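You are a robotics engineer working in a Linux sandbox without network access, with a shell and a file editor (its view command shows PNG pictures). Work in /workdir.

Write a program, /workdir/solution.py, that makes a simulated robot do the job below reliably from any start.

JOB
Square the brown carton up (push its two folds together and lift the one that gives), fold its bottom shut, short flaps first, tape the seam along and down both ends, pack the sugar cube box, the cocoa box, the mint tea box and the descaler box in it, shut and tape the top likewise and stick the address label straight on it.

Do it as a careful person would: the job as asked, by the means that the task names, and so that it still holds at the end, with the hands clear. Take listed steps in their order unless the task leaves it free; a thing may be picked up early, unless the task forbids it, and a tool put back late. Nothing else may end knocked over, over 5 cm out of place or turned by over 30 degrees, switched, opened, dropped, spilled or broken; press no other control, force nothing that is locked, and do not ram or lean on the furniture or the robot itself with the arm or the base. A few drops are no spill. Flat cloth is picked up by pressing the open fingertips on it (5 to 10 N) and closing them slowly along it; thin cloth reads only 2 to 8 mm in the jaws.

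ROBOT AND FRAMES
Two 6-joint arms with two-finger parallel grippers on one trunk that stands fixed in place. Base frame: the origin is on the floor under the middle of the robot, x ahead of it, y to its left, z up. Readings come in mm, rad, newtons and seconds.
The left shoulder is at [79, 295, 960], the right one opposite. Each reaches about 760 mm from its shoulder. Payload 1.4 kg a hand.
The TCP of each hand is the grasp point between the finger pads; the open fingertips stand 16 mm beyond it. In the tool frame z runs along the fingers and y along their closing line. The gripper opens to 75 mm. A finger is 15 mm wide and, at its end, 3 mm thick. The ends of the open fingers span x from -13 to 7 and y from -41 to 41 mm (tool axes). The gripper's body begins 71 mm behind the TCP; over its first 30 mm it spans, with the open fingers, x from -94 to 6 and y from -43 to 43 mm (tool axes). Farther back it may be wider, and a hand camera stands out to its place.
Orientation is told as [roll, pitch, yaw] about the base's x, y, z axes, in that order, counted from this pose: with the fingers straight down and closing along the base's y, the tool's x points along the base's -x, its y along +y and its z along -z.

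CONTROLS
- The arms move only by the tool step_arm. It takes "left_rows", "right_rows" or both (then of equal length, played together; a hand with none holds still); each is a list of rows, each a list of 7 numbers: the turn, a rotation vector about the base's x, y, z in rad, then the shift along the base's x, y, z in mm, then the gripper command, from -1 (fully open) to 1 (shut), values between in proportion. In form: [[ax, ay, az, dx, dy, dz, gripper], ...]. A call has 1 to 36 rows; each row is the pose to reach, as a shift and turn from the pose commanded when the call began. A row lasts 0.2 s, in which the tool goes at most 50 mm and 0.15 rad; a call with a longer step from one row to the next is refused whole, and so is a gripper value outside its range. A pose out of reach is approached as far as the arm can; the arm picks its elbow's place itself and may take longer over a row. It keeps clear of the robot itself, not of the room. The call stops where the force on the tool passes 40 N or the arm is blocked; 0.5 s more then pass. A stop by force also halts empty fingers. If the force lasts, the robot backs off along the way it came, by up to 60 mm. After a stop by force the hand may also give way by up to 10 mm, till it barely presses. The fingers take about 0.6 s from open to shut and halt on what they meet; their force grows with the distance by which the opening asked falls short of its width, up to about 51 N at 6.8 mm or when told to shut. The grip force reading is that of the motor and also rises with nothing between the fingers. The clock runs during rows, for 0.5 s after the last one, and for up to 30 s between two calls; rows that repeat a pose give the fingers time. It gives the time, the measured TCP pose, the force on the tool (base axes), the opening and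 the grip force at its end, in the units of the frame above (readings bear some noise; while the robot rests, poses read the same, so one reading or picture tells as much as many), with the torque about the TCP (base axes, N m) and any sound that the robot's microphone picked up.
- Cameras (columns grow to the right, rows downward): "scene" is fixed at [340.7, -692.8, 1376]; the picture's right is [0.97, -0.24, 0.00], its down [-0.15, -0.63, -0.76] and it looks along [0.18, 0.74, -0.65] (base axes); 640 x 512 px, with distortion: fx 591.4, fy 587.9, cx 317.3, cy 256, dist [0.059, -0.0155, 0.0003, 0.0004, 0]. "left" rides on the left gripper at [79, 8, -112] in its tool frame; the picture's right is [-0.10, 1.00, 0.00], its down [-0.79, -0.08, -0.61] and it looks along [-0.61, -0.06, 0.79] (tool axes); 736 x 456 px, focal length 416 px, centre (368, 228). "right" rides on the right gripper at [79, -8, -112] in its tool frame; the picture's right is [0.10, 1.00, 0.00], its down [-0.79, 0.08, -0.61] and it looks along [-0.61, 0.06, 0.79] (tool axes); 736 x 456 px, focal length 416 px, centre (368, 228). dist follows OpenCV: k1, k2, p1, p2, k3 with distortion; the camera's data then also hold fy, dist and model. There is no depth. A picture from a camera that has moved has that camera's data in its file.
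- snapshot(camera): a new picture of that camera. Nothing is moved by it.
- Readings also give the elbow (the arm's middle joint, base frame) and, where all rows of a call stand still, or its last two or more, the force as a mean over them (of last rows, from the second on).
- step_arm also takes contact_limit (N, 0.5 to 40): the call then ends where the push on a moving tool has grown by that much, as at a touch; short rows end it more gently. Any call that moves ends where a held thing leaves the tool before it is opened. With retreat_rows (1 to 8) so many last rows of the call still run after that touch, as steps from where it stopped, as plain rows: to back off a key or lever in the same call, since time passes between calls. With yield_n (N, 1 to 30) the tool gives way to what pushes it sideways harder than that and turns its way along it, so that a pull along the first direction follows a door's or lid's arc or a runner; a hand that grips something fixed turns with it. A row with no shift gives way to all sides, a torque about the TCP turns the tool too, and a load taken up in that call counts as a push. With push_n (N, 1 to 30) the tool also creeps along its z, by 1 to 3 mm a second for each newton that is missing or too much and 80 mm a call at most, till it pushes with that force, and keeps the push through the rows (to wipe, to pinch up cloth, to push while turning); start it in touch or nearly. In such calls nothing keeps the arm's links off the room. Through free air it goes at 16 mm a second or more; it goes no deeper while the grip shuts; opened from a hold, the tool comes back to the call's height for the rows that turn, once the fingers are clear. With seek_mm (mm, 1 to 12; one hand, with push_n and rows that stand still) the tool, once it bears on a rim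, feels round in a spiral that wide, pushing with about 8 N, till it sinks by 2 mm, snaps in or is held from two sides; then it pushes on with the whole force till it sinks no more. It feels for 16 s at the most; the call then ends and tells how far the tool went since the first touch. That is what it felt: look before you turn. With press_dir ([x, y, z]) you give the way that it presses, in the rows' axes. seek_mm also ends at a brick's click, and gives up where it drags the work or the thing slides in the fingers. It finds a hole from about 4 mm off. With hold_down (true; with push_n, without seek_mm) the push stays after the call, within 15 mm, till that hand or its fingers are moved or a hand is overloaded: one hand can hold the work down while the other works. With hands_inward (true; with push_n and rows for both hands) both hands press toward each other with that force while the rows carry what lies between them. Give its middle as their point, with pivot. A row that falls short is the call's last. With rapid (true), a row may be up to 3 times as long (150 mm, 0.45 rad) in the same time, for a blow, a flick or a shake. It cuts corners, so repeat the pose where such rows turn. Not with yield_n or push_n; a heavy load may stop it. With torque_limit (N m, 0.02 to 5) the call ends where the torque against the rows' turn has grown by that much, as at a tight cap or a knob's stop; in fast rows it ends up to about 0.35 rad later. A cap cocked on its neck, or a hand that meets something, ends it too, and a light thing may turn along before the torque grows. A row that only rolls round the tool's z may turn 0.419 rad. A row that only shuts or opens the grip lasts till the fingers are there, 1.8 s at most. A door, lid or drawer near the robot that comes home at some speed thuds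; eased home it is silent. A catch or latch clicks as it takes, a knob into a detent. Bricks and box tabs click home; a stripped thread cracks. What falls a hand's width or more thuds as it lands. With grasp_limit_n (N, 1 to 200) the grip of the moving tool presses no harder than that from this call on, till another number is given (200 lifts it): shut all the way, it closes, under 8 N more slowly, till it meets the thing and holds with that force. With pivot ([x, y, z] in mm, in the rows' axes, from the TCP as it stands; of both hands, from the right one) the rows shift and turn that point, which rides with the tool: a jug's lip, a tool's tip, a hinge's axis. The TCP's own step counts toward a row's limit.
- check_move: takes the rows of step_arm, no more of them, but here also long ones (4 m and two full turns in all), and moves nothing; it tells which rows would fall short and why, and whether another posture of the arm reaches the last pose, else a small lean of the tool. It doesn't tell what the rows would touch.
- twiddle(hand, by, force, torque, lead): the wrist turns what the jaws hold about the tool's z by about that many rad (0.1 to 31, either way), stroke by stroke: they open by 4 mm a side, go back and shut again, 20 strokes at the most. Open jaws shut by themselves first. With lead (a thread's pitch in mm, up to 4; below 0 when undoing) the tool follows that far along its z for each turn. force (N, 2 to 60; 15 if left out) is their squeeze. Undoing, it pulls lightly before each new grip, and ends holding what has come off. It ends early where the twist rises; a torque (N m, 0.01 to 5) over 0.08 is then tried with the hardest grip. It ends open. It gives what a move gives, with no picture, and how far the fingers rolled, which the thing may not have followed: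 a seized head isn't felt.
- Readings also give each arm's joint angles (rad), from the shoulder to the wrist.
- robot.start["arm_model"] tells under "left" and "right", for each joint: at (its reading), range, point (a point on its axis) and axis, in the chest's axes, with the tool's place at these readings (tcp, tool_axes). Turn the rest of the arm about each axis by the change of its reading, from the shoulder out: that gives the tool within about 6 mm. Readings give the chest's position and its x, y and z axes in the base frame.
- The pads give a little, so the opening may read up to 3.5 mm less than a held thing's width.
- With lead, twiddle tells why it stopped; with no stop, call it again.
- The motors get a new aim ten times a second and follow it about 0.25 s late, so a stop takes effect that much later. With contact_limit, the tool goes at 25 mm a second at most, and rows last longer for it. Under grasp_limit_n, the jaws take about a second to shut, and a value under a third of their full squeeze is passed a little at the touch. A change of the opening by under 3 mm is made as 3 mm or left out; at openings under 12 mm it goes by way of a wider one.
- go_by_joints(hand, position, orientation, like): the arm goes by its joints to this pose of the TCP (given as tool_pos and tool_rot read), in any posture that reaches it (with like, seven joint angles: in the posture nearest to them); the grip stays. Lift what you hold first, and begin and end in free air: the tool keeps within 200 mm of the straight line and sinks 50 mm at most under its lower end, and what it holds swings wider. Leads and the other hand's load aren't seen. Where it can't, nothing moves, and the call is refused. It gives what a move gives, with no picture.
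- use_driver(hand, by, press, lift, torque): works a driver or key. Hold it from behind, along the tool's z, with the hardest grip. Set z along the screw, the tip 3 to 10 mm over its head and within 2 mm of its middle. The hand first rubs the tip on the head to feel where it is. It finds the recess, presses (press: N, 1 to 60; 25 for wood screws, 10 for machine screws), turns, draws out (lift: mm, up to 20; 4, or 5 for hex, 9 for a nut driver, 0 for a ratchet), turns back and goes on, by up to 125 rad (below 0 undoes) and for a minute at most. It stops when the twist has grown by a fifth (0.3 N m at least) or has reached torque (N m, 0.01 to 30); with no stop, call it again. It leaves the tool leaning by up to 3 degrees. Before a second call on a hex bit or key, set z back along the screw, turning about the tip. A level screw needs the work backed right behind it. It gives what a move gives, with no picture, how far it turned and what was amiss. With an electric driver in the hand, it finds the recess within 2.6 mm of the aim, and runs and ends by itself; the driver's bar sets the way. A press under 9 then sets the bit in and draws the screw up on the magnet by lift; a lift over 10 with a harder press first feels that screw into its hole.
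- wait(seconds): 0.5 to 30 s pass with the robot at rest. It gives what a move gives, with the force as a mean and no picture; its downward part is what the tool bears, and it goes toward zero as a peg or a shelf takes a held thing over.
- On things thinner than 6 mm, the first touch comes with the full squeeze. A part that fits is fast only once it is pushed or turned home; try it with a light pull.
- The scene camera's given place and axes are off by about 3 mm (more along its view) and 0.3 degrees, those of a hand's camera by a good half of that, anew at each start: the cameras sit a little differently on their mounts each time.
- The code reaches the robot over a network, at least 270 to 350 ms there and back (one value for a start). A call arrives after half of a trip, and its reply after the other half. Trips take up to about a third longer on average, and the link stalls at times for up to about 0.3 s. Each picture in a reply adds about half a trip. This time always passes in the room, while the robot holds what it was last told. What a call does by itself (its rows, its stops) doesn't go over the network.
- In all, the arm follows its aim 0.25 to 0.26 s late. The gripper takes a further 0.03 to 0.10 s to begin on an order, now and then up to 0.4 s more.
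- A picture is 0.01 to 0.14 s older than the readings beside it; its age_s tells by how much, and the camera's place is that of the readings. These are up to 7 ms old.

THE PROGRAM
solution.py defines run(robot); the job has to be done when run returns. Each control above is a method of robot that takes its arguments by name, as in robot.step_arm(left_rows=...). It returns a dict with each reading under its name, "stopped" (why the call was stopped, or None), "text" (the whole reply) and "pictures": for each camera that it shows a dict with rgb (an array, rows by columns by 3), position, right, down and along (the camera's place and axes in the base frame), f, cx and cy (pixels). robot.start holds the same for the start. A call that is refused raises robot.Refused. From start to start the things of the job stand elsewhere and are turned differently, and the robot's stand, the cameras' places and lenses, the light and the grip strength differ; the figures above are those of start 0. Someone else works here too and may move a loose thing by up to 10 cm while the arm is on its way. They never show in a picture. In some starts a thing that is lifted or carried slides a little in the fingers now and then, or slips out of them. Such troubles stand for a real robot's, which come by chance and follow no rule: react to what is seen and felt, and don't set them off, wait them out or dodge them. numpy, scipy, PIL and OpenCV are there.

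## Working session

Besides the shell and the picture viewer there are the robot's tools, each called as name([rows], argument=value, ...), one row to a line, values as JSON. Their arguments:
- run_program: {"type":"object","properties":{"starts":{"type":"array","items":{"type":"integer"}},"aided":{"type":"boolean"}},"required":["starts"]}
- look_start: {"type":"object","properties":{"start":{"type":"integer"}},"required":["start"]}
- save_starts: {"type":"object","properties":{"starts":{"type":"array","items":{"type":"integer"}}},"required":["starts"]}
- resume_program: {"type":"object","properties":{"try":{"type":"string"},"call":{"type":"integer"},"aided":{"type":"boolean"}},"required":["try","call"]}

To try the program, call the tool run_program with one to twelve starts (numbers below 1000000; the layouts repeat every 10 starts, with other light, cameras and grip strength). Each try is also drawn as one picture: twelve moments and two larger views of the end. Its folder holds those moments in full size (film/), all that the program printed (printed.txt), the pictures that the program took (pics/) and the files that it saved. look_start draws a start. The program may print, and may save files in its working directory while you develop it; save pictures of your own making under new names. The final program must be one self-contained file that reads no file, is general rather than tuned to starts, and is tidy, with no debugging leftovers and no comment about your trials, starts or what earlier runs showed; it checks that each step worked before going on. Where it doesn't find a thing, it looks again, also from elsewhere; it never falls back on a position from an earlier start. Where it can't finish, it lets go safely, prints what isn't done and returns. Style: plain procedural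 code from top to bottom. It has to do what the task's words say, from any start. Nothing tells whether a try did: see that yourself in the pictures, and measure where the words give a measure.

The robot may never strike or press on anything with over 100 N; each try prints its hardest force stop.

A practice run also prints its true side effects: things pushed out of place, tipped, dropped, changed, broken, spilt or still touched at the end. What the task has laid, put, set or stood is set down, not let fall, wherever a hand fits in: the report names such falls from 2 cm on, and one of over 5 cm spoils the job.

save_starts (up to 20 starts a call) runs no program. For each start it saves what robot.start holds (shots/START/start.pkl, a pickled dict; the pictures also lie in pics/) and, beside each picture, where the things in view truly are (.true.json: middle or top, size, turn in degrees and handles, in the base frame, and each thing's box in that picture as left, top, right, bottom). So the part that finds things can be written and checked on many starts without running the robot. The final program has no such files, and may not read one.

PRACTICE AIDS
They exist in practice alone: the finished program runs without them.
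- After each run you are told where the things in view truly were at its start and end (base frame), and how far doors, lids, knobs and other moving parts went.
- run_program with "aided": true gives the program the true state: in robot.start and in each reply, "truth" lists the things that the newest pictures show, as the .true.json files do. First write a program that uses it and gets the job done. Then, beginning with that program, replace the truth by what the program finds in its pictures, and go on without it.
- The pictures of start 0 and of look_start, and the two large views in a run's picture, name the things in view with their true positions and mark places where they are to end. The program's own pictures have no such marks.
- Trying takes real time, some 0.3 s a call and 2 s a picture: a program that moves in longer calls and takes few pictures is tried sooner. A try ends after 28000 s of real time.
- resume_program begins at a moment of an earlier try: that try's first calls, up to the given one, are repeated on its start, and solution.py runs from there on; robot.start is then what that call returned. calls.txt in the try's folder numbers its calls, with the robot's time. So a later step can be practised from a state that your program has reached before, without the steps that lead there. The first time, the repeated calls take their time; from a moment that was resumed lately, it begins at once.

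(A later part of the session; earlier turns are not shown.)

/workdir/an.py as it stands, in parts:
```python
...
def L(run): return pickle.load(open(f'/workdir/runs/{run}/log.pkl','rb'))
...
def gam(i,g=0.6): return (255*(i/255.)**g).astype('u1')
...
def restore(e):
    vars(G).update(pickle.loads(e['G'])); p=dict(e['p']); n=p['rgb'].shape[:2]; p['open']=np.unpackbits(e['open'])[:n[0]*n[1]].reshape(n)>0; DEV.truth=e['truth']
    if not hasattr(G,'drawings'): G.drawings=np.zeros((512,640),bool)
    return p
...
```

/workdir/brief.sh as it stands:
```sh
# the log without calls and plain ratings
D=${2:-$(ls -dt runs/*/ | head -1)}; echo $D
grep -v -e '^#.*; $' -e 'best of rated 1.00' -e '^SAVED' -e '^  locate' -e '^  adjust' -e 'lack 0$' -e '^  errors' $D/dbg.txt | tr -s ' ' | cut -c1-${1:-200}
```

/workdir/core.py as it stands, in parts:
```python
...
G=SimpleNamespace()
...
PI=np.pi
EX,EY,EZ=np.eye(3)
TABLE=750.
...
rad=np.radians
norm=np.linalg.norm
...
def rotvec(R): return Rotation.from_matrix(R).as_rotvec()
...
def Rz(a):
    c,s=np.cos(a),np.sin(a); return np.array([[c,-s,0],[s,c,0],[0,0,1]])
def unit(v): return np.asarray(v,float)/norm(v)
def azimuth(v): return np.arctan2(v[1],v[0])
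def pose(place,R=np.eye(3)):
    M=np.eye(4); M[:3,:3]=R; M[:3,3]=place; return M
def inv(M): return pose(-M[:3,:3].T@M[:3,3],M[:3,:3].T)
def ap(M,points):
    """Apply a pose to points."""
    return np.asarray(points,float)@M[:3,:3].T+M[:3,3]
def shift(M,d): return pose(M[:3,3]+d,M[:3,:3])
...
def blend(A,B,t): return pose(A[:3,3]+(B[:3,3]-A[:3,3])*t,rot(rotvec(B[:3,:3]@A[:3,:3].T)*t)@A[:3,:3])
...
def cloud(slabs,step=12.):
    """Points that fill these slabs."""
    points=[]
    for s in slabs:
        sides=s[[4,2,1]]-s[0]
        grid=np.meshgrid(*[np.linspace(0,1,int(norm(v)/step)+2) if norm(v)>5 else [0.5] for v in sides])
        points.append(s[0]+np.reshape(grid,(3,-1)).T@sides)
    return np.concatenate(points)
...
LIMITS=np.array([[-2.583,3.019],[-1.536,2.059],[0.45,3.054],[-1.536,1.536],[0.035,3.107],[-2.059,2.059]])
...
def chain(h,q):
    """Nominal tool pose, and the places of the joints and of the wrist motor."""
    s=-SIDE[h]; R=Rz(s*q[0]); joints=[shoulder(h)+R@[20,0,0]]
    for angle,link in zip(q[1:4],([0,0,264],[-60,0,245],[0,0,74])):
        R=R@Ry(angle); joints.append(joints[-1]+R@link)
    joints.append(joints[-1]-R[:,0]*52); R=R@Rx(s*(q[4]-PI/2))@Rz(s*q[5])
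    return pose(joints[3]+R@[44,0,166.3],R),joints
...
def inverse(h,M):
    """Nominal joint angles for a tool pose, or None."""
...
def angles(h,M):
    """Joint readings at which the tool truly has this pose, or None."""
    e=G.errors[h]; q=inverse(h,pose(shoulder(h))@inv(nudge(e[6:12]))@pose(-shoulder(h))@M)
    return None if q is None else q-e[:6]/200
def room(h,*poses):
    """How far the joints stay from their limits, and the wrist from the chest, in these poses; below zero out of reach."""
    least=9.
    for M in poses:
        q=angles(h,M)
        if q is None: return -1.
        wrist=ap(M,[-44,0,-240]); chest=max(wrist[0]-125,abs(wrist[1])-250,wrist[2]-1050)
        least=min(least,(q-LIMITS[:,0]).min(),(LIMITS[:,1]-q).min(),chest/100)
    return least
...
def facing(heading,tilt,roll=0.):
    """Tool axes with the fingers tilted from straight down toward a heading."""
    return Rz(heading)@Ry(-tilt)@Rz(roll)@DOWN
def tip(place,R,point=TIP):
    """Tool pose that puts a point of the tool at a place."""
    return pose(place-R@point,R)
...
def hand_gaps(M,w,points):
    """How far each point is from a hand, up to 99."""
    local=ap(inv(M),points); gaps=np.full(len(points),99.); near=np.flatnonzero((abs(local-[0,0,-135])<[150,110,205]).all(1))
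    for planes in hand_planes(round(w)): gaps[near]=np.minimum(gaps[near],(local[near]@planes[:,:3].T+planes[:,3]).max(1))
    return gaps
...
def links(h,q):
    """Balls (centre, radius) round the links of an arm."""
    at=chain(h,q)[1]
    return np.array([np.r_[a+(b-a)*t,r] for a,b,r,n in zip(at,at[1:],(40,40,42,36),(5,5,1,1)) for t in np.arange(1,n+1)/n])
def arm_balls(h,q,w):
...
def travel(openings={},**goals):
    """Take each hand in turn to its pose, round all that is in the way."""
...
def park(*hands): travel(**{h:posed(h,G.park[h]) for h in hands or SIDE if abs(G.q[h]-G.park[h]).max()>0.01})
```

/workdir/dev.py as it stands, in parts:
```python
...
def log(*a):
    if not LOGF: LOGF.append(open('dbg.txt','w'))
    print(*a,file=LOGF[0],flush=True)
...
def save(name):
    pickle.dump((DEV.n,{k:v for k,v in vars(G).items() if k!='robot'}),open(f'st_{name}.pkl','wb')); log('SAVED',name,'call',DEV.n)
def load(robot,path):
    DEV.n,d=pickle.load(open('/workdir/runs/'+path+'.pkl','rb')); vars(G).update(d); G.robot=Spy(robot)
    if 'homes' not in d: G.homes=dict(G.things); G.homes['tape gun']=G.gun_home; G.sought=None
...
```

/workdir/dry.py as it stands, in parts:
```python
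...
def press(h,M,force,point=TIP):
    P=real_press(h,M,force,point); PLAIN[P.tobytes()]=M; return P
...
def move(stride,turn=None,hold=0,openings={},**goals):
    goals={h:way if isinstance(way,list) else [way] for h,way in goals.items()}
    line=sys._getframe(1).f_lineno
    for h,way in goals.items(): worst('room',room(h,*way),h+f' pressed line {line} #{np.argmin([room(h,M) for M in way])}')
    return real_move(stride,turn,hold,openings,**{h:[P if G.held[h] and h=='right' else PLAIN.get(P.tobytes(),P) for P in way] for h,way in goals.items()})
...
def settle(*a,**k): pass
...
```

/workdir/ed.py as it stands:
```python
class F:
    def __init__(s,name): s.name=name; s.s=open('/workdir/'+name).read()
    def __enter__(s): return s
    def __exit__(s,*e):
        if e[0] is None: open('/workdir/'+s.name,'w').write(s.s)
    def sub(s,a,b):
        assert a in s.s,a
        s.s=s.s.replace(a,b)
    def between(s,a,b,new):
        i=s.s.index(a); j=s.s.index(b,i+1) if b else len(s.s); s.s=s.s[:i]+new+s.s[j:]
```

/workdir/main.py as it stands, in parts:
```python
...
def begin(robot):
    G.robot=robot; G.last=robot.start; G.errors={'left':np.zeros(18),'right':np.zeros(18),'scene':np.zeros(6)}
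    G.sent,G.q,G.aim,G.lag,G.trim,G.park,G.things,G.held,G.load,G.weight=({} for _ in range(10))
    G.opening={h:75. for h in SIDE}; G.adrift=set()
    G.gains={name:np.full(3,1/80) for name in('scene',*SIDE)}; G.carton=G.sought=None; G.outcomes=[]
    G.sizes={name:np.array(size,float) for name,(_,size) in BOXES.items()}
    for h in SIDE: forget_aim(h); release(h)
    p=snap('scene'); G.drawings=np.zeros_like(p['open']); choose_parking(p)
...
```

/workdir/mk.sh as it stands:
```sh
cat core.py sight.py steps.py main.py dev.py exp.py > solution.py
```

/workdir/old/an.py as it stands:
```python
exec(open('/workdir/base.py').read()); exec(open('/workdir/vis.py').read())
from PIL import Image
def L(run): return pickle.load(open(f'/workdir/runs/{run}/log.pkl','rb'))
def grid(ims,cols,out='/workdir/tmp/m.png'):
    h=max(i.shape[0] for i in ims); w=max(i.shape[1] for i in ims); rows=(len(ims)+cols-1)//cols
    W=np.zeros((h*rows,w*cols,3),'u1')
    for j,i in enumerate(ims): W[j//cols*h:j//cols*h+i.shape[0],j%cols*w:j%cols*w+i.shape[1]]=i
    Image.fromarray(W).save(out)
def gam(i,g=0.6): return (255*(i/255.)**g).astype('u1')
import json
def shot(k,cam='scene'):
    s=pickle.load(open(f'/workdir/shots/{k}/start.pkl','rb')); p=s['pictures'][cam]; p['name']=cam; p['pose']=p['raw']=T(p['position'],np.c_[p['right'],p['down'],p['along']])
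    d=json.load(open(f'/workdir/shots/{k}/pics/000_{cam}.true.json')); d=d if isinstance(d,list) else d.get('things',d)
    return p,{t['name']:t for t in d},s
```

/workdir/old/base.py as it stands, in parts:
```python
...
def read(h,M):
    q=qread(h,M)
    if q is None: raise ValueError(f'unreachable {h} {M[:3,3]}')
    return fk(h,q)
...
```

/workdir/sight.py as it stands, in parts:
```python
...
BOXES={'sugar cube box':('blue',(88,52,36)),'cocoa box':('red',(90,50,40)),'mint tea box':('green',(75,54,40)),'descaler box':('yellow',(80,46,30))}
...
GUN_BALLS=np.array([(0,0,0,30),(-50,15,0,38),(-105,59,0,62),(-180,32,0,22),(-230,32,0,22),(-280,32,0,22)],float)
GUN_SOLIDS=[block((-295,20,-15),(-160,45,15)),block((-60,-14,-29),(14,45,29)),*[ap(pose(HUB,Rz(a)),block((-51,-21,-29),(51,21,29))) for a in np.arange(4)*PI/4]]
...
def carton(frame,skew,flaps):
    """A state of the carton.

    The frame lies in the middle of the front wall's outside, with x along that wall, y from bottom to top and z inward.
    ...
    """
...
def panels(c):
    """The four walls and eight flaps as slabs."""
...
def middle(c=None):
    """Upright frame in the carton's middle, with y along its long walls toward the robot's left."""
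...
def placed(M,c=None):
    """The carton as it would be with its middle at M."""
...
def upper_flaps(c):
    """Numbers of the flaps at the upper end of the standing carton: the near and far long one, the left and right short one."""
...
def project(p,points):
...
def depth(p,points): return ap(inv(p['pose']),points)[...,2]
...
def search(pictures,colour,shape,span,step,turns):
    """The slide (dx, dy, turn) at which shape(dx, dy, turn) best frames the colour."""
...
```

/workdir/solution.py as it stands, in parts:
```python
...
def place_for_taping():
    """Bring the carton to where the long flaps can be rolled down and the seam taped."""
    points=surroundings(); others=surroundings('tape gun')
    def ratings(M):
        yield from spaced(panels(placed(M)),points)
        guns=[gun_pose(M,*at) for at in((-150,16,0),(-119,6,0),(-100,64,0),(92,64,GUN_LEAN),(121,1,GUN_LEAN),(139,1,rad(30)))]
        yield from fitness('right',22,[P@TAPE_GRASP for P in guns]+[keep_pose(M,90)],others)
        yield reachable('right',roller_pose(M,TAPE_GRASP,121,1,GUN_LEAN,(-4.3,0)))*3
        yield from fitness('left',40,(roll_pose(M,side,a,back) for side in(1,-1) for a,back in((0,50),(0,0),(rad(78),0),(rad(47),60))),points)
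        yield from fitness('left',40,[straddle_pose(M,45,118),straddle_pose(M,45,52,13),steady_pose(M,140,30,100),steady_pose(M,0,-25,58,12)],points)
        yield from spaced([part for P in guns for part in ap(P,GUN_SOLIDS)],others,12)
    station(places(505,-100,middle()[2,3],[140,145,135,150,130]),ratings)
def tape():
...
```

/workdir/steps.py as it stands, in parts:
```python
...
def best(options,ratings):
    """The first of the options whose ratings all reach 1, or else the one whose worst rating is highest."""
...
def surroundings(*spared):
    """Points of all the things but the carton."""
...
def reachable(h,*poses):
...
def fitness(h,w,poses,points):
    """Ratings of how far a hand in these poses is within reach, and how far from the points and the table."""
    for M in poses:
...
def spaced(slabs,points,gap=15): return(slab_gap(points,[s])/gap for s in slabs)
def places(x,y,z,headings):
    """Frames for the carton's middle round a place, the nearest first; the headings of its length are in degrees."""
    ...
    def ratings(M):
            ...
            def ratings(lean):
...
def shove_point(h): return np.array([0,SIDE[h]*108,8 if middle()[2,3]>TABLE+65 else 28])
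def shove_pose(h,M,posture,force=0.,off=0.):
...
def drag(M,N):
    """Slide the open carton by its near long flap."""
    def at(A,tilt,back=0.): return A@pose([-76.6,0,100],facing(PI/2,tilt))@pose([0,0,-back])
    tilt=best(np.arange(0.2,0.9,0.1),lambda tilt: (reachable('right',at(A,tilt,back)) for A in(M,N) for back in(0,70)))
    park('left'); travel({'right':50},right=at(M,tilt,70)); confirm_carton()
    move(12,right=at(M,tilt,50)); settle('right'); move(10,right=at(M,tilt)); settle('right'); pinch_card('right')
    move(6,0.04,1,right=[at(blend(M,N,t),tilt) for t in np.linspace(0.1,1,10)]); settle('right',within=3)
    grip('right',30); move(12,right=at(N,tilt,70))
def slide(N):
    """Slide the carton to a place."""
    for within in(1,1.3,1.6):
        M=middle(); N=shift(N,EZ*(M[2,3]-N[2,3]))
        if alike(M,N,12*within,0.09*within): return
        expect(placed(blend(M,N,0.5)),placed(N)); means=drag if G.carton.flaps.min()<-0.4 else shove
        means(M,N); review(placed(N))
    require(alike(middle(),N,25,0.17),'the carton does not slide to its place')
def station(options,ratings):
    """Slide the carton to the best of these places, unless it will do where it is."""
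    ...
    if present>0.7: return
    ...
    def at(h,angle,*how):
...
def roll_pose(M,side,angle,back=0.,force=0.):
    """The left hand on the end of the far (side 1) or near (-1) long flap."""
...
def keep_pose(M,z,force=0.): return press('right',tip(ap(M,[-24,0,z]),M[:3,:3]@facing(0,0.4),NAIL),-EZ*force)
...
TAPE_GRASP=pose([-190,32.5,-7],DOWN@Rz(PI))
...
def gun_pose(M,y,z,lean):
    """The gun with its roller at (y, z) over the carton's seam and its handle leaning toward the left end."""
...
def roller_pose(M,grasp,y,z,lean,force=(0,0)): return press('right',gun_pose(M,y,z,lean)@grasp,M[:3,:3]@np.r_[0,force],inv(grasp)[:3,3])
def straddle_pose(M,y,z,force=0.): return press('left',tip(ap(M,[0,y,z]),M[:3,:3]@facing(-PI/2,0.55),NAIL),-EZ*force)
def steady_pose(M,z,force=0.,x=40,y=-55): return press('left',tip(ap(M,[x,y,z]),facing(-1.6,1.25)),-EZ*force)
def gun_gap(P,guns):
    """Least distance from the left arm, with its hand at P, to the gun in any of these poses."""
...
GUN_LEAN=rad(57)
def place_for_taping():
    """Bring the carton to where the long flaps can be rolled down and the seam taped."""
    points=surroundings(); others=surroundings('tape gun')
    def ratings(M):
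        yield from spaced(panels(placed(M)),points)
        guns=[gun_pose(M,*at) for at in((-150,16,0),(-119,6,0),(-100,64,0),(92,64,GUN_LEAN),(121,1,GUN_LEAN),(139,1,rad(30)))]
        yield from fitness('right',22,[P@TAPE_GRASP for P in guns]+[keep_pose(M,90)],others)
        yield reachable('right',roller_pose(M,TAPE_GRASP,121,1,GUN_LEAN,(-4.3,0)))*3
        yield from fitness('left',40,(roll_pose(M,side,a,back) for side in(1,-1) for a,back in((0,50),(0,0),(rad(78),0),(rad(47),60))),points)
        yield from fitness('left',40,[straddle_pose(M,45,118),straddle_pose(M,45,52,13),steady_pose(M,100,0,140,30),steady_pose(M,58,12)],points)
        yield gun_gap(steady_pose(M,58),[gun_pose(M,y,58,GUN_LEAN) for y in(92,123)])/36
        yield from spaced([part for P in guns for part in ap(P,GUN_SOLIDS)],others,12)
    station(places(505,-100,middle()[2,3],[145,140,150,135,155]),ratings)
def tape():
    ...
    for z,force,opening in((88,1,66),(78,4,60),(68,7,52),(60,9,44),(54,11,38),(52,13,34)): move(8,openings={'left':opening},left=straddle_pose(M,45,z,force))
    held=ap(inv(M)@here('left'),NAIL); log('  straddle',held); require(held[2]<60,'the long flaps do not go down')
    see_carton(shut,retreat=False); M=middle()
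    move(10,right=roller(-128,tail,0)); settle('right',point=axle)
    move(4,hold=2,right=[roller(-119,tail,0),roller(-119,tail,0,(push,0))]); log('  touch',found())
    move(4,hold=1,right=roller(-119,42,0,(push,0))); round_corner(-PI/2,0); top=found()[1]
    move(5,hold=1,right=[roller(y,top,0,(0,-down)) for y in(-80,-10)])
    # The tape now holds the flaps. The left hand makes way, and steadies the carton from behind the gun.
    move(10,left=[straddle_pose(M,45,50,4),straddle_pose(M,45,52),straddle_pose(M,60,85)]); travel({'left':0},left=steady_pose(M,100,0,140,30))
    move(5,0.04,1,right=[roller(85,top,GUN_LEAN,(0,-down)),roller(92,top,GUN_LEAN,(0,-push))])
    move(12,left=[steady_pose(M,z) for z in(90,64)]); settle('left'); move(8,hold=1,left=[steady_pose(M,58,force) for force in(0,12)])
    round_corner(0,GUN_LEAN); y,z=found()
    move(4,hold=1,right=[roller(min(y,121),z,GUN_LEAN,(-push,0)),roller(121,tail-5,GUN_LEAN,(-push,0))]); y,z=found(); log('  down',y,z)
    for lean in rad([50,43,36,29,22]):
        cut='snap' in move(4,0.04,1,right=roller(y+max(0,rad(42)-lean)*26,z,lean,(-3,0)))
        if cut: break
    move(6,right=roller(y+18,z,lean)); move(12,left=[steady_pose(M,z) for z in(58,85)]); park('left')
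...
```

```bash
cd /workdir && ls runs/094_start12/film; cat > t.py <<'E'
exec(open('an.py').read()); exec(open('steps.py').read())
VERB=False
import glob
P=[e for e in L('094_start12') if e['p']['name']=='scene' and e['stage']==21]; p=restore(P[-1]); M=middle()
f=sorted(glob.glob('runs/094_start12/film/*'))
f=[x for x in f if '192' in x] or f[9:10]; print(f)
img=gam(np.array(Image.open(f[0]).convert('RGB')))
Lp=tip(ap(M,[0,-25,58]),facing(-PI/2,1.1)); gun=gun_pose(M,118,7,rad(52))
for balls,col in((links('left',angles('left',Lp)),(0,255,0)),(np.c_[ap(gun,GUN_BALLS[:,:3]),GUN_BALLS[:,3]],(0,255,255))):
    for b in balls: cv2.circle(img,project(p,b[:3]).astype(int).tolist(),int(b[3]*p['f']/depth(p,b[:3])),col,1)
Image.fromarray(img).save('tmp/m.png')
E
python3 t.py
```

```text
00_1028s.png
01_1146s.png
02_1347s.png
03_1499s.png
04_1575s.png
05_1706s.png
06_1750s.png
07_1761s.png
08_1813s.png
09_1923s.png
10_2031s.png
11_2100s.png
['runs/094_start12/film/09_1923s.png']
```

View /workdir/tmp/m.png

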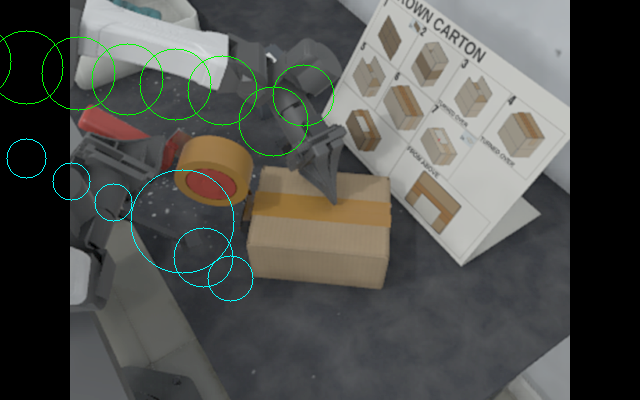

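```bash
cd /workdir && cat > t.py <<'E'
from ed import F
with F('core.py') as f:
    f.sub('''    at=chain(h,q)[1]
    return np.array([np.r_[a+(b-a)*t,r] for a,b,r,n in zip(at,at[1:],(40,40,42,36),(5,5,1,1)) for t in np.arange(1,n+1)/n])''','''    at=chain(h,q)[1]; centres=[a+(b-a)*t for a,b,n in zip(at,at[1:],(5,5,1,1)) for t in np.arange(1,n+1)/n]
    return np.c_[centres,(40,40,40,40,56,40,40,40,40,40,42,36)]''')
with F('steps.py') as f:
    f.sub("x=40,y=-55): return press('left',tip(ap(M,[x,y,z]),facing(-1.6,1.25))","x=45,y=-25): return press('left',tip(ap(M,[x,y,z]),facing(-1.6,1.28))")
    f.sub("steady_pose(M,100,0,140,30),steady_pose(M,58,12)],points)\n        yield gun_gap(steady_pose(M,58),[gun_pose(M,y,58,GUN_LEAN) for y in(92,123)])/36\n",
    """steady_pose(M,100,0,140,30),steady_pose(M,52)],points)
        yield reachable('left',steady_pose(M,58,12)); yield (gun_gap(steady_pose(M,58),[gun_pose(M,y,58,GUN_LEAN) for y in(92,123)])+8)/22
        if on_flaps: yield max(reachable('right',*(shove_pose('right',M,(-0.9,tilt),*how) for how in((7,0),(0,25)))) for tilt in(0.5,0.7,0.9))
""")
    f.sub("points=surroundings(); others=surroundings('tape gun')\n    def ratings(M):\n        yield from spaced(panels(placed(M)),points)\n        guns","points=surroundings(); others=surroundings('tape gun'); on_flaps=middle()[2,3]>TABLE+100\n    def ratings(M):\n        yield from spaced(panels(placed(M)),points)\n        guns")
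    f.sub("[145,140,150,135,155]","[140,145,135,150,130]")
    f.sub("means=drag if G.carton.flaps.min()<-0.4 else shove","means=drag if M[2,3]<TABLE+65 and abs(G.carton.flaps[upper_flaps(G.carton)[0]])<0.25 else shove")
    f.sub('''    move(6,0.04,1,right=[at(blend(M,N,t),tilt) for t in np.linspace(0.1,1,10)]); settle('right',within=3)
''','''    pull=unit(N[:3,3]-M[:3,3]+1e-6)*(3.2-0.65*len(set(BOXES)&set(G.things)))
    move(6,0.04,1,right=[press('right',at(blend(M,N,t),tilt),pull) for t in np.linspace(0.1,1,10)]); move(6,hold=1,right=at(N,tilt))
''')
E
python3 t.py; cat > dryall.sh <<'E'
(python3 dry.py 0 1 2 3 4 -a > tmp/d1.txt 2>&1 &  python3 dry.py 5 6 7 8 9 -a > tmp/d2.txt 2>&1; wait); cat tmp/d1.txt tmp/d2.txt | tr -s ' ' | sed 's/\. /,/g' | sed "s/\['arms -6.82 L\[-2,75,14.\] R\[ -2,-75,14.\]'\]//" | grep -v -e "-> \[[^]]*\] [0-9]* [0-9]*s *$" -e "${1:-nothing}" | cut -c1-190
E
time sh dryall.sh 'open the\|square the\|near long'
```

```text
== layout 0 front 311.0
 fold the far long flap: -> [505,-85.] 140 17s ['-10.00 @54 place_for_taping'] 
 tape the seam: -> [505,-85.] 140 12s ['-10.00 @54 place_for_taping'] a pose is out of reach of the left arm[362]
== layout 1 front 318.0
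 fold the far long flap: -> [505,-85.] 140 18s ['-10.00 @54 place_for_taping', 'route left 2 121 lack 12 (carton gap 6 at 1.6)'] 
 tape the seam: -> [505,-85.] 140 13s ['-10.00 @54 place_for_taping'] a pose is out of reach of the left arm[362]
== layout 2 front 315.0
 fold the far long flap: -> [505,-85.] 140 16s ['-10.00 @54 place_for_taping'] 
 tape the seam: -> [505,-85.] 140 13s ['-10.00 @54 place_for_taping'] a pose is out of reach of the left arm[362]
== layout 3 front 307.0
 fold the far long flap: -> [505,-85.] 140 17s ['-10.00 @54 place_for_taping'] 
 tape the seam: -> [505,-85.] 140 12s ['-10.00 @54 place_for_taping'] a pose is out of reach of the left arm[362]
== layout 4 front 265.0
 fold the far long flap: -> [505,-85.] 140 18s ['-10.00 @54 place_for_taping', 'route left 2 121 lack 12 (carton gap 6 at 1.6)'] 
 tape the seam: -> [505,-85.] 140 11s ['-10.00 @54 place_for_taping'] a pose is out of reach of the left arm[362]
== layout 5 front 358.0
 fold the far long flap: -> [505,-85.] 140 17s ['-10.00 @54 place_for_taping', 'route left 2 121 lack 13 (carton gap 4 at 1.4)'] 
 tape the seam: -> [505,-85.] 140 12s ['-10.00 @54 place_for_taping'] a pose is out of reach of the left arm[362]
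== layout 6 front 250.0
 fold the far long flap: -> [505,-85.] 140 18s ['-10.00 @54 place_for_taping'] 
 tape the seam: -> [505,-85.] 140 12s ['-10.00 @54 place_for_taping'] a pose is out of reach of the left arm[362]
== layout 7 front 350.0
 fold the far long flap: -> [505,-85.] 140 18s ['-10.00 @54 place_for_taping', 'route left 2 121 lack 13 (carton gap 4 at 1.4)'] 
 tape the seam: -> [505,-85.] 140 12s ['-10.00 @54 place_for_taping'] a pose is out of reach of the left arm[362]
== layout 8 front 239.0
 fold the far long flap: -> [505,-85.] 140 20s ['-10.00 @54 place_for_taping', 'route left 1 121 lack 7 (carton gap -9 at 0.2)'] 
 tape the seam: -> [505,-85.] 140 12s ['-10.00 @54 place_for_taping'] a pose is out of reach of the left arm[362]
== layout 9 front 298.0
 fold the far long flap: -> [505,-85.] 140 17s ['-10.00 @54 place_for_taping'] 
 tape the seam: -> [505,-85.] 140 11s ['-10.00 @54 place_for_taping'] a pose is out of reach of the left arm[362]
real	4m34.207s
user	8m57.608s
sys	0m1.196s
```

```bash
cd /workdir && cat > t.py <<'E'
from ed import F
with F('steps.py') as f:
    f.sub("def steady_pose(M,z,force=0.,x=45,y=-25): return press('left',tip(ap(M,[x,y,z]),facing(-1.6,1.28)),-EZ*force)","def aside_pose(M): return tip(ap(M,[140,30,100]),facing(-PI/2,1.1))\ndef steady_pose(M,z,force=0.): return press('left',tip(ap(M,[45,-25,z]),facing(-1.6,1.28)),-EZ*force)")
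    f.between("    def ratings(M):\n        yield from spaced(panels(placed(M)),points)\n        guns","    station(places(505","""    def ratings(M):
        yield reachable('right',roller_pose(M,TAPE_GRASP,121,1,GUN_LEAN,(-5,0)))*3
        yield reachable('left',steady_pose(M,58,12)); yield (gun_gap(steady_pose(M,58),[gun_pose(M,y,58,GUN_LEAN) for y in(92,123)])+8)/22
        if on_flaps: yield max(reachable('right',shove_pose('right',M,(-1.2,tilt),7),shove_pose('right',M,(-1.2,tilt),0,25)) for tilt in(0.9,1.15))*2
        guns=[gun_pose(M,*at) for at in((-150,16,0),(-119,6,0),(-100,64,0),(92,64,GUN_LEAN),(121,1,GUN_LEAN),(139,1,rad(30)))]
        yield from fitness('right',22,[P@TAPE_GRASP for P in guns]+[keep_pose(M,90)],others)
        yield from fitness('left',40,[steady_pose(M,52),aside_pose(M),straddle_pose(M,45,118),straddle_pose(M,45,52,13)],points)
        yield from fitness('left',40,(roll_pose(M,side,a,back) for side in(1,-1) for a,back in((0,50),(0,0),(rad(78),0),(rad(47),60))),points)
        yield from spaced(panels(placed(M)),points); yield from spaced([part for P in guns for part in ap(P,GUN_SOLIDS)],others,12)
""")
    f.sub("left=steady_pose(M,100,0,140,30))","left=aside_pose(M))")
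E
python3 t.py; time sh dryall.sh 'open the\|square the\|near long'
```

```text
== layout 0 front 311.0
 fold the far long flap: -> [505,-70.] 150 11s ['0.34 @13 place_for_taping', '-0.91 @7 shove_postures', '0.50 @1 shove_postures'] 
 tape the seam: -> [505,-70.] 150 10s ['room 0.03 right pressed line 376 #0', 'arms -3.01 L[-0,47,69.] R[ 10,-54,218.]'] ['0.34 @13 place_for_taping'] 
 lay the carton down: -> [450,-20.] 90 3s ['-0.30 @7 shove_postures'] 
 fold the far long flap: -> [520,-85.] 140 5s ['room -0.18 right pressed line 148 #0'] ['-9.18 @4 drag'] 
 tape the seam: -> [520,-85.] 140 4s ['room -0.10 right pressed line 376 #0', 'arms 0.56 L[ 0,47,69.] R[ 9,-53,214.]'] 
== layout 1 front 318.0
 fold the far long flap: -> [505,-70.] 150 12s ['0.34 @13 place_for_taping', '-0.91 @7 shove_postures', '0.50 @1 shove_postures', 'route left 2 121 lack 12 (carton gap -1 at 1.4)'] 
 tape the seam: -> [505,-70.] 150 12s ['room 0.03 right pressed line 376 #0', 'arms -3.01 L[-0,47,69.] R[ 10,-54,218.]'] ['0.34 @13 place_for_taping'] 
 lay the carton down: -> [450,-20.] 90 4s ['-0.30 @7 shove_postures'] 
 fold the far long flap: -> [520,-85.] 140 4s ['room -0.18 right pressed line 148 #0'] ['-9.18 @4 drag'] 
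 tape the seam: -> [520,-85.] 140 5s ['room -0.10 right pressed line 376 #0', 'arms 0.56 L[ 0,47,69.] R[ 9,-53,214.]'] 
== layout 2 front 315.0
 fold the far long flap: -> [505,-70.] 150 11s ['0.34 @13 place_for_taping', '-0.91 @7 shove_postures', '0.50 @1 shove_postures'] 
 tape the seam: -> [505,-70.] 150 12s ['room 0.03 right pressed line 376 #0', 'arms -3.01 L[-0,47,69.] R[ 10,-54,218.]'] ['0.34 @13 place_for_taping'] 
 lay the carton down: -> [480,-20.] 90 4s ['-0.30 @7 shove_postures'] 
 fold the far long flap: -> [520,-85.] 140 4s ['room -0.18 right pressed line 148 #0'] ['-9.18 @4 drag'] 
 tape the seam: -> [520,-85.] 140 4s ['room -0.10 right pressed line 376 #0', 'arms 0.56 L[ 0,47,69.] R[ 9,-53,214.]'] 
== layout 3 front 307.0
 fold the far long flap: -> [505,-70.] 150 11s ['0.34 @13 place_for_taping', '-0.91 @7 shove_postures', '0.50 @1 shove_postures'] 
 tape the seam: -> [505,-70.] 150 8s ['room 0.03 right pressed line 376 #0', 'arms -3.01 L[-0,47,69.] R[ 10,-54,218.]'] ['0.34 @13 place_for_taping'] 
 lay the carton down: -> [480,-20.] 90 5s ['-0.30 @7 shove_postures'] 
 fold the short top flaps: -> [425,-40.] 156 4s ['room 0.01 right pressed line 268 #3'] 
 fold the far long flap: -> [425,-40.] 156 1s ['-9.18 @4 drag'] a pose is out of reach of the right arm[280, 344, 162, 155, 144]
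== layout 4 front 265.0
 fold the far long flap: -> [505,-70.] 150 12s ['0.34 @13 place_for_taping', '-0.91 @7 shove_postures', '0.50 @1 shove_postures', 'route left 2 121 lack 12 (carton gap -1 at 1.4)'] 
 tape the seam: -> [505,-70.] 150 7s ['room 0.03 right pressed line 376 #0', 'arms -3.01 L[-0,47,69.] R[ 10,-54,218.]'] ['0.34 @13 place_for_taping'] 
 lay the carton down: -> [450,-20.] 90 6s ['thing 3.34 left beyond the boxes tcp[464,112,885.] at[499,364,845.] tool[ -87,-41,-239.]'] ['-0.30 @7 shove_postures', '0.34 @14 tumble'] 
 stand the carton up: -> [395,-55.] 140 12s ['arms -27.00 L[-164,13,127.] R[-432,-171,180.]'] 
 splay the short top flaps: -> [395,-55.] 156 8s ['room -0.16 right pressed line 148 #0'] ['-9.16 @4 drag'] 
 fold the short top flaps: -> [395,-55.] 156 4s ['room 0.04 right pressed line 268 #3'] 
 fold the far long flap: -> [395,-55.] 156 1s ['0.29 @12 place_for_taping', '-9.16 @2 drag'] a pose is out of reach of the right arm[280, 344, 162, 155, 144]
== layout 5 front 358.0
 fold the far long flap: -> [505,-70.] 150 11s ['0.34 @13 place_for_taping', '-0.91 @7 shove_postures', '0.50 @1 shove_postures'] 
 tape the seam: -> [505,-70.] 150 9s ['room 0.03 right pressed line 376 #0', 'arms -3.01 L[-0,47,69.] R[ 10,-54,218.]'] ['0.34 @13 place_for_taping'] 
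 lay the carton down: -> [450,-20.] 90 4s ['-0.30 @7 shove_postures'] 
 fold the short top flaps: -> [425,-40.] 156 4s ['room 0.01 right pressed line 268 #3'] 
 fold the far long flap: -> [425,-40.] 156 1s ['-9.18 @4 drag'] a pose is out of reach of the right arm[280, 344, 162, 155, 144]
== layout 6 front 250.0
 fold the far long flap: -> [505,-70.] 150 12s ['0.34 @13 place_for_taping', '-0.91 @7 shove_postures', '0.50 @1 shove_postures'] 
 tape the seam: -> [505,-70.] 150 9s ['room 0.03 right pressed line 376 #0', 'arms -3.01 L[-0,47,69.] R[ 10,-54,218.]'] ['0.34 @13 place_for_taping'] 
 lay the carton down: -> [495,-20.] 90 6s ['-0.30 @7 shove_postures'] 
 fold the far long flap: -> [520,-85.] 140 5s ['room -0.18 right pressed line 148 #0'] ['-9.18 @4 drag'] 
 tape the seam: -> [520,-85.] 140 5s ['room -0.10 right pressed line 376 #0', 'arms 0.56 L[ 0,47,69.] R[ 9,-53,214.]'] 
== layout 7 front 350.0
 fold the far long flap: -> [505,-70.] 150 10s ['0.34 @13 place_for_taping', '-0.91 @7 shove_postures', '0.50 @1 shove_postures'] 
 tape the seam: -> [505,-70.] 150 9s ['room 0.03 right pressed line 376 #0', 'arms -3.01 L[-0,47,69.] R[ 10,-54,218.]'] ['0.34 @13 place_for_taping'] 
 lay the carton down: -> [510,-35.] 90 4s ['room -0.01 right pressed line 194 #1'] ['-0.30 @7 shove_postures', '0.34 @15 tumble'] 
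 fold the short top flaps: -> [425,-55.] 156 3s ['room 0.03 right pressed line 268 #3'] 
 fold the far long flap: -> [425,-55.] 156 1s ['-9.20 @2 drag'] a pose is out of reach of the right arm[280, 344, 162, 155, 144]
== layout 8 front 239.0
 fold the far long flap: -> [505,-70.] 150 13s ['0.34 @13 place_for_taping', '-0.91 @7 shove_postures', '0.50 @1 shove_postures', 'route left 1 121 lack 10 (carton gap -11 at 0.2)'] 
 tape the seam: -> [505,-70.] 150 9s ['room 0.03 right pressed line 376 #0', 'arms -3.01 L[-0,47,69.] R[ 10,-54,218.]'] ['0.34 @13 place_for_taping'] 
 lay the carton down: -> [435,-20.] 90 4s ['-0.30 @7 shove_postures'] 
 fold the far long flap: -> [520,-85.] 140 4s ['room -0.18 right pressed line 148 #0'] ['-9.18 @4 drag'] 
 tape the seam: -> [520,-85.] 140 5s ['room -0.10 right pressed line 376 #0', 'arms 0.56 L[ 0,47,69.] R[ 9,-53,214.]'] 
== layout 9 front 298.0
 fold the far long flap: -> [505,-70.] 150 12s ['0.34 @13 place_for_taping', '-0.91 @7 shove_postures', '0.50 @1 shove_postures'] 
 tape the seam: -> [505,-70.] 150 8s ['room 0.03 right pressed line 376 #0', 'arms -3.01 L[-0,47,69.] R[ 10,-54,218.]'] ['0.34 @13 place_for_taping'] 
 lay the carton down: -> [405,-20.] 90 4s ['-0.30 @7 shove_postures'] 
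 fold the far long flap: -> [425,-40.] 150 1s ['-9.18 @4 drag'] a pose is out of reach of the right arm[280, 344, 162, 155, 144]
real	6m14.957s
user	11m40.454s
sys	0m2.979s
```

```bash
cd /workdir && grep -h -A12 "== 6" runs/08[67]_start12/dbg.txt | grep -e best -e "SEE carton" | cut -c1-100 | head -8; cat > t.py <<'E'
exec(open('an.py').read()); exec(open('steps.py').read())
VERB=False
DEV.n,d=pickle.load(open('runs/086_start12/st_8.pkl','rb')); vars(G).update(d)
G.errors={'left':np.zeros(18),'right':np.zeros(18),'scene':np.zeros(6)}
print(middle()[:3,3],np.degrees(azimuth(middle()[:3,1])))
G.carton.flaps[:4]=[0,1.6,0,1.6]
walls=ap(inv(middle()),cloud(panels(G.carton),10)); h='right'; walls=walls[norm(walls-shove_point(h),axis=1)>30]
opts=[(-a,t) for a in np.arange(0.6,1.3,0.1) for t in np.arange(0.45,1.45,0.12)]
gaps={o:hand_gaps(shove_pose(h,np.eye(4),o),0,walls).min() for o in opts}; opts=[o for o in opts if gaps[o]>3]
for phi in(135,140,145,150):
  for px in(490,505,520):
    line=f'{phi} {px} '
    for py in(-130,-115,-100,-85,-70):
      M=pose([px,py,877],Rz(rad(phi-90)))
      a=room('right',roller_pose(M,TAPE_GRASP,121,1,GUN_LEAN,(-5,0)),gun_pose(M,121,1,GUN_LEAN)@TAPE_GRASP); b=gun_gap(steady_pose(M,58),[gun_pose(M,y,58,GUN_LEAN) for y in(92,123)])
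      c=max(room(h,shove_pose(h,M,o,7),shove_pose(h,M,o,0,25)) for o in opts); e=room('right',gun_pose(M,-150,16,0)@TAPE_GRASP,gun_pose(M,-100,64,0)@TAPE_GRASP)
      line+=f'|{a*100:3.0f} {b:3.0f} {c*100:4.0f} {e*100:4.0f}'
    print(line)
E
python3 t.py
```

```text
  best of rated 1.00 @44 place_for_taping.<locals>.ratings
  best of rated 1.00 @44 shove_postures.<locals>.<lambda>
  best of rated 1.00 @44 shove_postures.<locals>.on_the_way
  best of rated 0.48 @6 shove_postures.<locals>.<lambda>
  best of rated 1.00 @24 shove_postures.<locals>.on_the_way
  SEE carton [434.  -8. 877.] 89 sk 91 [-2 99  1 98  0  0  0  0] err [-2.6 -0.   0.7] -0.2 true sk 9
[489.5 -89.3 877. ] 143.44092688122984
135 490 |-12   4   43   59|-12  -4   43   62|-12 -11   43   66|-12 -18   44   69|-12 -25   45   72
135 505 |  3   4   33   60|  3  -5   35   63|  3 -14   41   66|  3 -23   44   69|  3 -31   44   73
135 520 | 18  11   33   60| 18  -1   34   63| 18 -12   35   66| 18 -22   36   69| 18 -31   38   73
140 490 |-14  33   32   52|-14  25   32   55|-14  18   32   58|-14  11   33   61|-14   4   34   64
140 505 |  1  31   32   52|  1  22   32   55|  1  14   32   58|  1   6   33   61|  1  -2   34   64
140 520 | 16  33   20   52| 16  23   24   55| 16  13   32   58| 16   4   33   61| 16  -4   34   64
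145 490 |-15  63    8   44|-15  56   20   47|-14  48   30   50|-14  41   32   53|-14  34   32   57
145 505 | -0  60    8   45|  0  52    9   48|  1  44   16   51|  1  36   20   54|  1  29   22   57
145 520 | 15  60    8   45| 15  51    9   48| 16  42   10   51| 16  34   12   54| 16  26   15   57
150 490 |-13  84    9   37|-13  82    8   40|-12  79    8   43|-12  72    8   46|-11  64    9   49
150 505 |  2  83   -9   38|  2  80    8   40|  3  75    8   43|  3  67    8   46|  4  59    9   49
150 520 | 17  80 -100   38| 17  77   -9   41| 18  72    8   43| 18  64    8   46| 19  56    9   49
```

```bash
cd /workdir && cp exp.py exp_job.py && cat > exp.py <<'E'
def run(robot):
    import re
    begin(robot)
    def probe(h,P,tag):
        A=G.sent[h]; way=[shift(P,EX*x) for x in np.arange(120,-121,-8)]
        rows=[np.r_[rotvec(M[:3,:3]@A[:3,:3].T),M[:3,3]-A[:3,3],0].round(4).tolist() for M in [blend(A,way[0],.5)]+way]
        t=robot.check_move(**{h+'_rows':rows})['text']; m=re.search(r'row (\d+): ([^;]*)',t)
        if not m: return log(tag,'free',t[:80])
        M=way[max(0,int(m.group(1))-2)]; q=inverse(h,M); log(tag,m.group(1),m.group(2)[-22:],'wrist',ap(M,[-44,0,-240]).round(),'j4',None if q is None else chain(h,q)[1][2].round(),'room %.2f'%(-1 if q is None else min((q-LIMITS[:,0]).min(),(LIMITS[:,1]-q).min())))
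    for z in(877,803.7):
        for phi,py in((135,-115),(143,-90),(145,-130)):
            for zz in(58,1): probe('right',gun_pose(pose([470,py,z],Rz(rad(phi-90))),121,zz,GUN_LEAN)@TAPE_GRASP,f'gun {z} {phi} {zz}')
    for y in(0,80,160,240):
        for tilt in(0.8,1.2,1.5): probe('left',pose([310,y,840],facing(0,tilt)),f'left {y} {tilt}')
E
sh mk.sh
```

```text
(no output)
```

run_program(starts=[12], aided=true)

```text
start 12: the program ran to its end; ended at 9 s after 25 calls; force stops 0; side effects: none; picture: runs/095_start12/film.png
truly, at the start (base frame, mm): brown carton middle [455.0, 44.0, 752.0], turned -90.0 degrees; sugar cube box middle [360.0, 244.0, 768.0], turned 0.0 degrees; brown carton inside top [410.0, 44.0, 828.0], turned -90.0 degrees; cocoa box middle [360.0, 344.0, 770.0], turned 0.0 degrees; mint tea box middle [485.0, 244.0, 770.0], turned 0.0 degrees; descaler box middle [485.0, 344.0, 765.0], turned 0.0 degrees; address label middle [614.0, 269.0, 825.0], turned -90.0 degrees; brown carton front bottom flap middle [366.0, 44.0, 752.0], turned to 0.0 degrees (shut 90.0, open 0.0); brown carton left bottom flap middle [370.0, 74.0, 758.0], turned to 0.0 degrees (shut 90.0, open 0.0); brown carton back bottom flap middle [366.0, -106.0, 761.0], turned to 0.0 degrees (shut 90.0, open 0.0); brown carton right bottom flap middle [370.0, -136.0, 754.0], turned to -0.0 degrees (shut 90.0, open 0.0); brown carton left wall middle [455.0, 74.0, 758.0], turned to 2.0 degrees (shut 90.0, open 0.0); brown carton back wall middle [455.0, -106.0, 761.0], turned to 178.0 degrees (shut 90.0, open 0.0); brown carton right wall middle [455.0, -136.0, 754.0], turned to 2.0 degrees (shut 90.0, open 0.0); brown carton left top flap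 middle [540.0, 74.0, 758.0], turned to 0.0 degrees (shut 90.0, open 0.0); brown carton front top flap middle [544.0, 44.0, 752.0], turned to 0.0 degrees (shut 90.0, open 0.0)
truly, at the end (base frame, mm): brown carton middle [455.0, 44.0, 752.0], turned -90.0 degrees; sugar cube box middle [360.0, 244.0, 768.0], turned 0.0 degrees; brown carton inside top [410.0, 44.0, 828.0], turned -90.0 degrees; cocoa box middle [360.0, 344.0, 770.0], turned 0.0 degrees; mint tea box middle [485.0, 244.0, 770.0], turned 0.0 degrees; descaler box middle [485.0, 344.0, 765.0], turned 0.0 degrees; address label middle [614.0, 269.0, 825.0], turned -90.0 degrees; brown carton front bottom flap middle [366.0, 44.0, 752.0], turned to 0.0 degrees (shut 90.0, open 0.0); brown carton left bottom flap middle [370.0, 74.0, 758.0], turned to 0.0 degrees (shut 90.0, open 0.0); brown carton back bottom flap middle [366.0, -106.0, 761.0], turned to 0.0 degrees (shut 90.0, open 0.0); brown carton right bottom flap middle [370.0, -136.0, 754.0], turned to -0.0 degrees (shut 90.0, open 0.0); brown carton left wall middle [455.0, 74.0, 758.0], turned to 2.0 degrees (shut 90.0, open 0.0); brown carton back wall middle [455.0, -106.0, 761.0], turned to 178.0 degrees (shut 90.0, open 0.0); brown carton right wall middle [455.0, -136.0, 754.0], turned to 2.0 degrees (shut 90.0, open 0.0); brown carton left top flap middle [540.0, 74.0, 758.0], turned to 0.0 degrees (shut 90.0, open 0.0); brown carton front top flap middle [544.0, 44.0, 752.0], turned to 0.0 degrees (shut 90.0, open 0.0)
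truly, parts that move: brown carton front bottom flap turns from 90 (shut) to 0 (open) degrees: 0 at the start, 0 to 0 on the way, 0 at the end; brown carton left bottom flap turns from 90 (shut) to 0 (open) degrees: 0 at the start, 0 to 0 on the way, 0 at the end; brown carton back bottom flap turns from 90 (shut) to 0 (open) degrees: 0 at the start, 0 to 0 on the way, 0 at the end; brown carton right bottom flap turns from 90 (shut) to 0 (open) degrees: -0 at the start, -0 to -0 on the way, -0 at the end; brown carton left wall turns from 90 (shut) to 0 (open) degrees: 2 at the start, 2 to 2 on the way, 2 at the end; brown carton back wall turns from 90 (shut) to 0 (open) degrees: 178 at the start, 178 to 178 on the way, 178 at the end; brown carton right wall turns from 90 (shut) to 0 (open) degrees: 2 at the start, 2 to 2 on the way, 2 at the end; brown carton left top flap turns from 90 (shut) to 0 (open) degrees: 0 at the start, 0 to 0 on the way, 0 at the end
```

```bash
cd /workdir && cp exp_job.py exp.py; sh brief.sh 150
```

```text
runs/095_start12/
gun 877 135 58 free every row is in reach
gun 877 135 1 free every row is in reach
gun 877 143 58 free every row is in reach
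gun 877 143 1 free every row is in reach
gun 877 145 58 free every row is in reach
gun 877 145 1 free every row is in reach
gun 803.7 135 58 free every row is in reach
gun 803.7 135 1 free every row is in reach
gun 803.7 143 58 free every row is in reach
gun 803.7 143 1 free every row is in reach
gun 803.7 145 58 free every row is in reach
gun 803.7 145 1 10 (1 is at the shoulder) wrist [ 147. -149. 959.] j4 [ 151. -152. 959.] room -0.05
left 0 0.8 2 uld meet the other arm wrist [ 288. 0. 1039.] j4 [ 312. 31. 1048.] room 0.99
left 0 1.2 1 uld meet the other arm wrist [222. 0. 968.] j4 [253. 49. 981.] room 0.71
left 0 1.5 2 uld meet the other arm wrist [194. 0. 901.] j4 [225. 60. 905.] room 0.18
left 80 0.8 2 uld meet the other arm wrist [ 288. 80. 1039.] j4 [ 305. 109. 1045.] room 0.92
left 80 1.2 2 uld meet the other arm wrist [222. 80. 968.] j4 [244. 125. 976.] room 0.61
left 80 1.5 2 uld meet the other arm wrist [194. 80. 901.] j4 [217. 134. 903.] room -0.06
left 160 0.8 16 meet the robot's body wrist [ 176. 160. 1039.] j4 [ 194. 189. 1045.] room 0.37
left 160 1.2 16 meet the robot's body wrist [110. 160. 968.] j4 [138. 208. 979.] room 0.07
left 160 1.5 2 (1 is at the shoulder) wrist [194. 160. 901.] j4 [206. 201. 902.] room -0.28
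left 240 0.8 16 meet the robot's body wrist [ 176. 240. 1039.] j4 [ 181. 257. 1041.] room 0.20
left 240 1.2 12 (1 is at the shoulder) wrist [142. 240. 968.] j4 [148. 265. 970.] room -0.04
left 240 1.5 2 (1 is at the shoulder) wrist [194. 240. 901.] j4 [196. 261. 901.] room -0.47
```

```bash
cd /workdir && cat > t.py <<'E'
from ed import F
with F('core.py') as f:
    f.sub("and the wrist from the chest,","and the hand's camera from the trunk,")
    f.sub("wrist=ap(M,[-44,0,-240]); chest=max(wrist[0]-125,abs(wrist[1])-250,wrist[2]-1050)","camera=ap(M,[80,0,-114]); trunk=max(camera[0]-185,abs(camera[1])-350,camera[2]-990)")
    f.sub("chest/100","trunk/100")
with F('steps.py') as f:
    f.sub("def at(A,tilt,back=0.): return A@pose([-76.6,0,100],facing(PI/2,tilt))@pose([0,0,-back])\n    tilt=best(np.arange(0.2,0.9,0.1),lambda tilt: (reachable('right',at(A,tilt,back)) for A in(M,N) for back in(0,70)))",
    "def at(A,R,back=0.): return A@pose([-76.6,0,100],R)@pose([0,0,-back])\n    postures=[facing(heading,tilt) for tilt in(0.1,0.3,-0.2,0.5,-0.4) for heading in(PI/2,-PI/2)]\n    R=best(postures,lambda R: (reachable('right',at(A,R,back)) for A in(M,N) for back in(0,70)))")
    s=f.s; i=s.index("    park('left'); travel({'right':50},right=at(M,tilt,70))"); j=s.index('def slide(N)'); f.s=s[:i]+s[i:j].replace(',tilt',',R')+s[j:]
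    f.sub("for tilt in(0.9,1.15))*2","for tilt in(0.7,0.9,1.15))")
E
python3 t.py; (python3 dry.py 2 -a > tmp/d1.txt 2>&1 &  python3 dry.py 7 -a > tmp/d2.txt 2>&1; wait); cat tmp/d1.txt tmp/d2.txt | tr -s ' ' | grep -v -e "-> \[[^]]*\] [0-9]* [0-9]*s *$" | cut -c1-200
```

```text
== layout 2 front 315.0
 fold the short bottom flaps: -> [435. 10.] 90 2s ['arms -6.82 L[-2. 75. 14.] R[ -2. -75. 14.]'] 
 fold the far long flap: -> [ 475. -100.] 140 6s ['room 0.03 left'] ['route left 2 81 lack 7 (carton gap 0 at 0.3)'] 
 tape the seam: -> [ 475. -100.] 140 9s ['arms -0.75 L[-0. 47. 67.] R[ -1. -37. 160.]'] 
 tape the seam: -> [520. -85.] 140 5s ['room -0.10 right pressed line 377 #0', 'arms 0.56 L[ 0. 47. 69.] R[ 9. -53. 214.]'] 
== layout 7 front 350.0
 open the carton: -> [ 525. -174.] 90 3s ['0.54 @1 open_folds'] 
 fold the short bottom flaps: -> [450. -20.] 90 2s ['arms -6.82 L[-2. 75. 14.] R[ -2. -75. 14.]'] 
 fold the far long flap: -> [ 475. -100.] 140 5s ['room 0.03 left'] 
 tape the seam: -> [ 475. -100.] 140 9s ['arms -0.75 L[ 0. 47. 67.] R[ -1. -37. 160.]'] 
 lay the carton down: -> [510. -35.] 90 4s ['room -0.01 right pressed line 195 #1'] ['0.34 @15 tumble'] 
 stand the carton up: -> [425. -70.] 134 6s ['0.36 @37 pack_places'] 
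 splay the short top flaps: -> [425. -70.] 134 3s ['0.36 @37 pack_places'] 
 pack the sugar cube box: -> [425. -70.] 134 4s ['0.36 @37 pack_places'] 
 tape the seam: -> [520. -85.] 140 4s ['room -0.10 right pressed line 377 #0', 'arms 0.56 L[ 0. 47. 69.] R[ 9. -53. 214.]'] 
```

```bash
cd /workdir && cat > t.py <<'E'
exec(open('an.py').read()); exec(open('steps.py').read())
DEV.n,d=pickle.load(open('runs/086_start12/st_8.pkl','rb')); vars(G).update(d)
G.errors={'left':np.zeros(18),'right':np.zeros(18),'scene':np.zeros(6)}
def rm(P):
    q=angles('right',P); m=np.minimum(q-LIMITS[:,0],LIMITS[:,1]-q); return f'{room("right",P):.2f}({m.argmin()})'
for px,py,z,phi in((520,-85,803.7,140),(520,-100,803.7,140),(505,-100,803.7,140),(505,-70,803.7,145),(475,-100,877,140)):
    M=pose([px,py,z],Rz(rad(phi-90))); print(px,py,phi,[rm(roller_pose(M,TAPE_GRASP,118+max(0,42-l)*.45,5,rad(l),(-3,0))) for l in(57,50,43,36,29,22)],rm(roller_pose(M,TAPE_GRASP,121,1,GUN_LEAN,(-5,0))),rm(roller_pose(M,TAPE_GRASP,143,95,rad(30))))
E
python3 t.py; sed -n 372,380p steps.py | cut -c1-150
```

```text
520 -85 140 ['0.14(3)', '0.23(3)', '0.31(3)', '0.38(3)', '0.43(3)', '0.47(3)'] 0.13(3) 0.73(2)
520 -100 140 ['0.11(3)', '0.20(3)', '0.29(3)', '0.36(3)', '0.42(3)', '0.46(3)'] 0.10(3) 0.69(2)
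505 -100 140 ['0.09(3)', '0.19(3)', '0.28(3)', '0.36(3)', '0.42(3)', '0.46(3)'] 0.09(3) 0.66(2)
505 -70 145 ['0.09(3)', '0.19(3)', '0.28(3)', '0.36(3)', '0.42(3)', '0.46(3)'] 0.08(3) 0.67(2)
475 -100 140 ['0.47(2)', '0.49(2)', '0.50(2)', '0.53(2)', '0.55(2)', '0.57(2)'] 0.47(2) 0.85(2)
    # The tape now holds the flaps. The left hand makes way, and steadies the carton from behind the gun.
    move(10,left=[straddle_pose(M,45,50,4),straddle_pose(M,45,52),straddle_pose(M,60,85)]); travel({'left':0},left=aside_pose(M))
    move(5,0.04,1,right=[roller(85,top,GUN_LEAN,(0,-down)),roller(92,top,GUN_LEAN,(0,-push))])
    move(12,left=[steady_pose(M,z) for z in(90,64)]); settle('left'); move(8,hold=1,left=[steady_pose(M,58,force) for force in(0,12)])
    round_corner(0,GUN_LEAN); y,z=found()
    move(4,hold=1,right=[roller(min(y,121),z,GUN_LEAN,(-push,0)),roller(121,tail-5,GUN_LEAN,(-push,0))]); y,z=found(); log('  down',y,z)
    for lean in rad([50,43,36,29,22]):
        cut='snap' in move(4,0.04,1,right=roller(y+max(0,rad(42)-lean)*26,z,lean,(-3,0)))
        if cut: break
```

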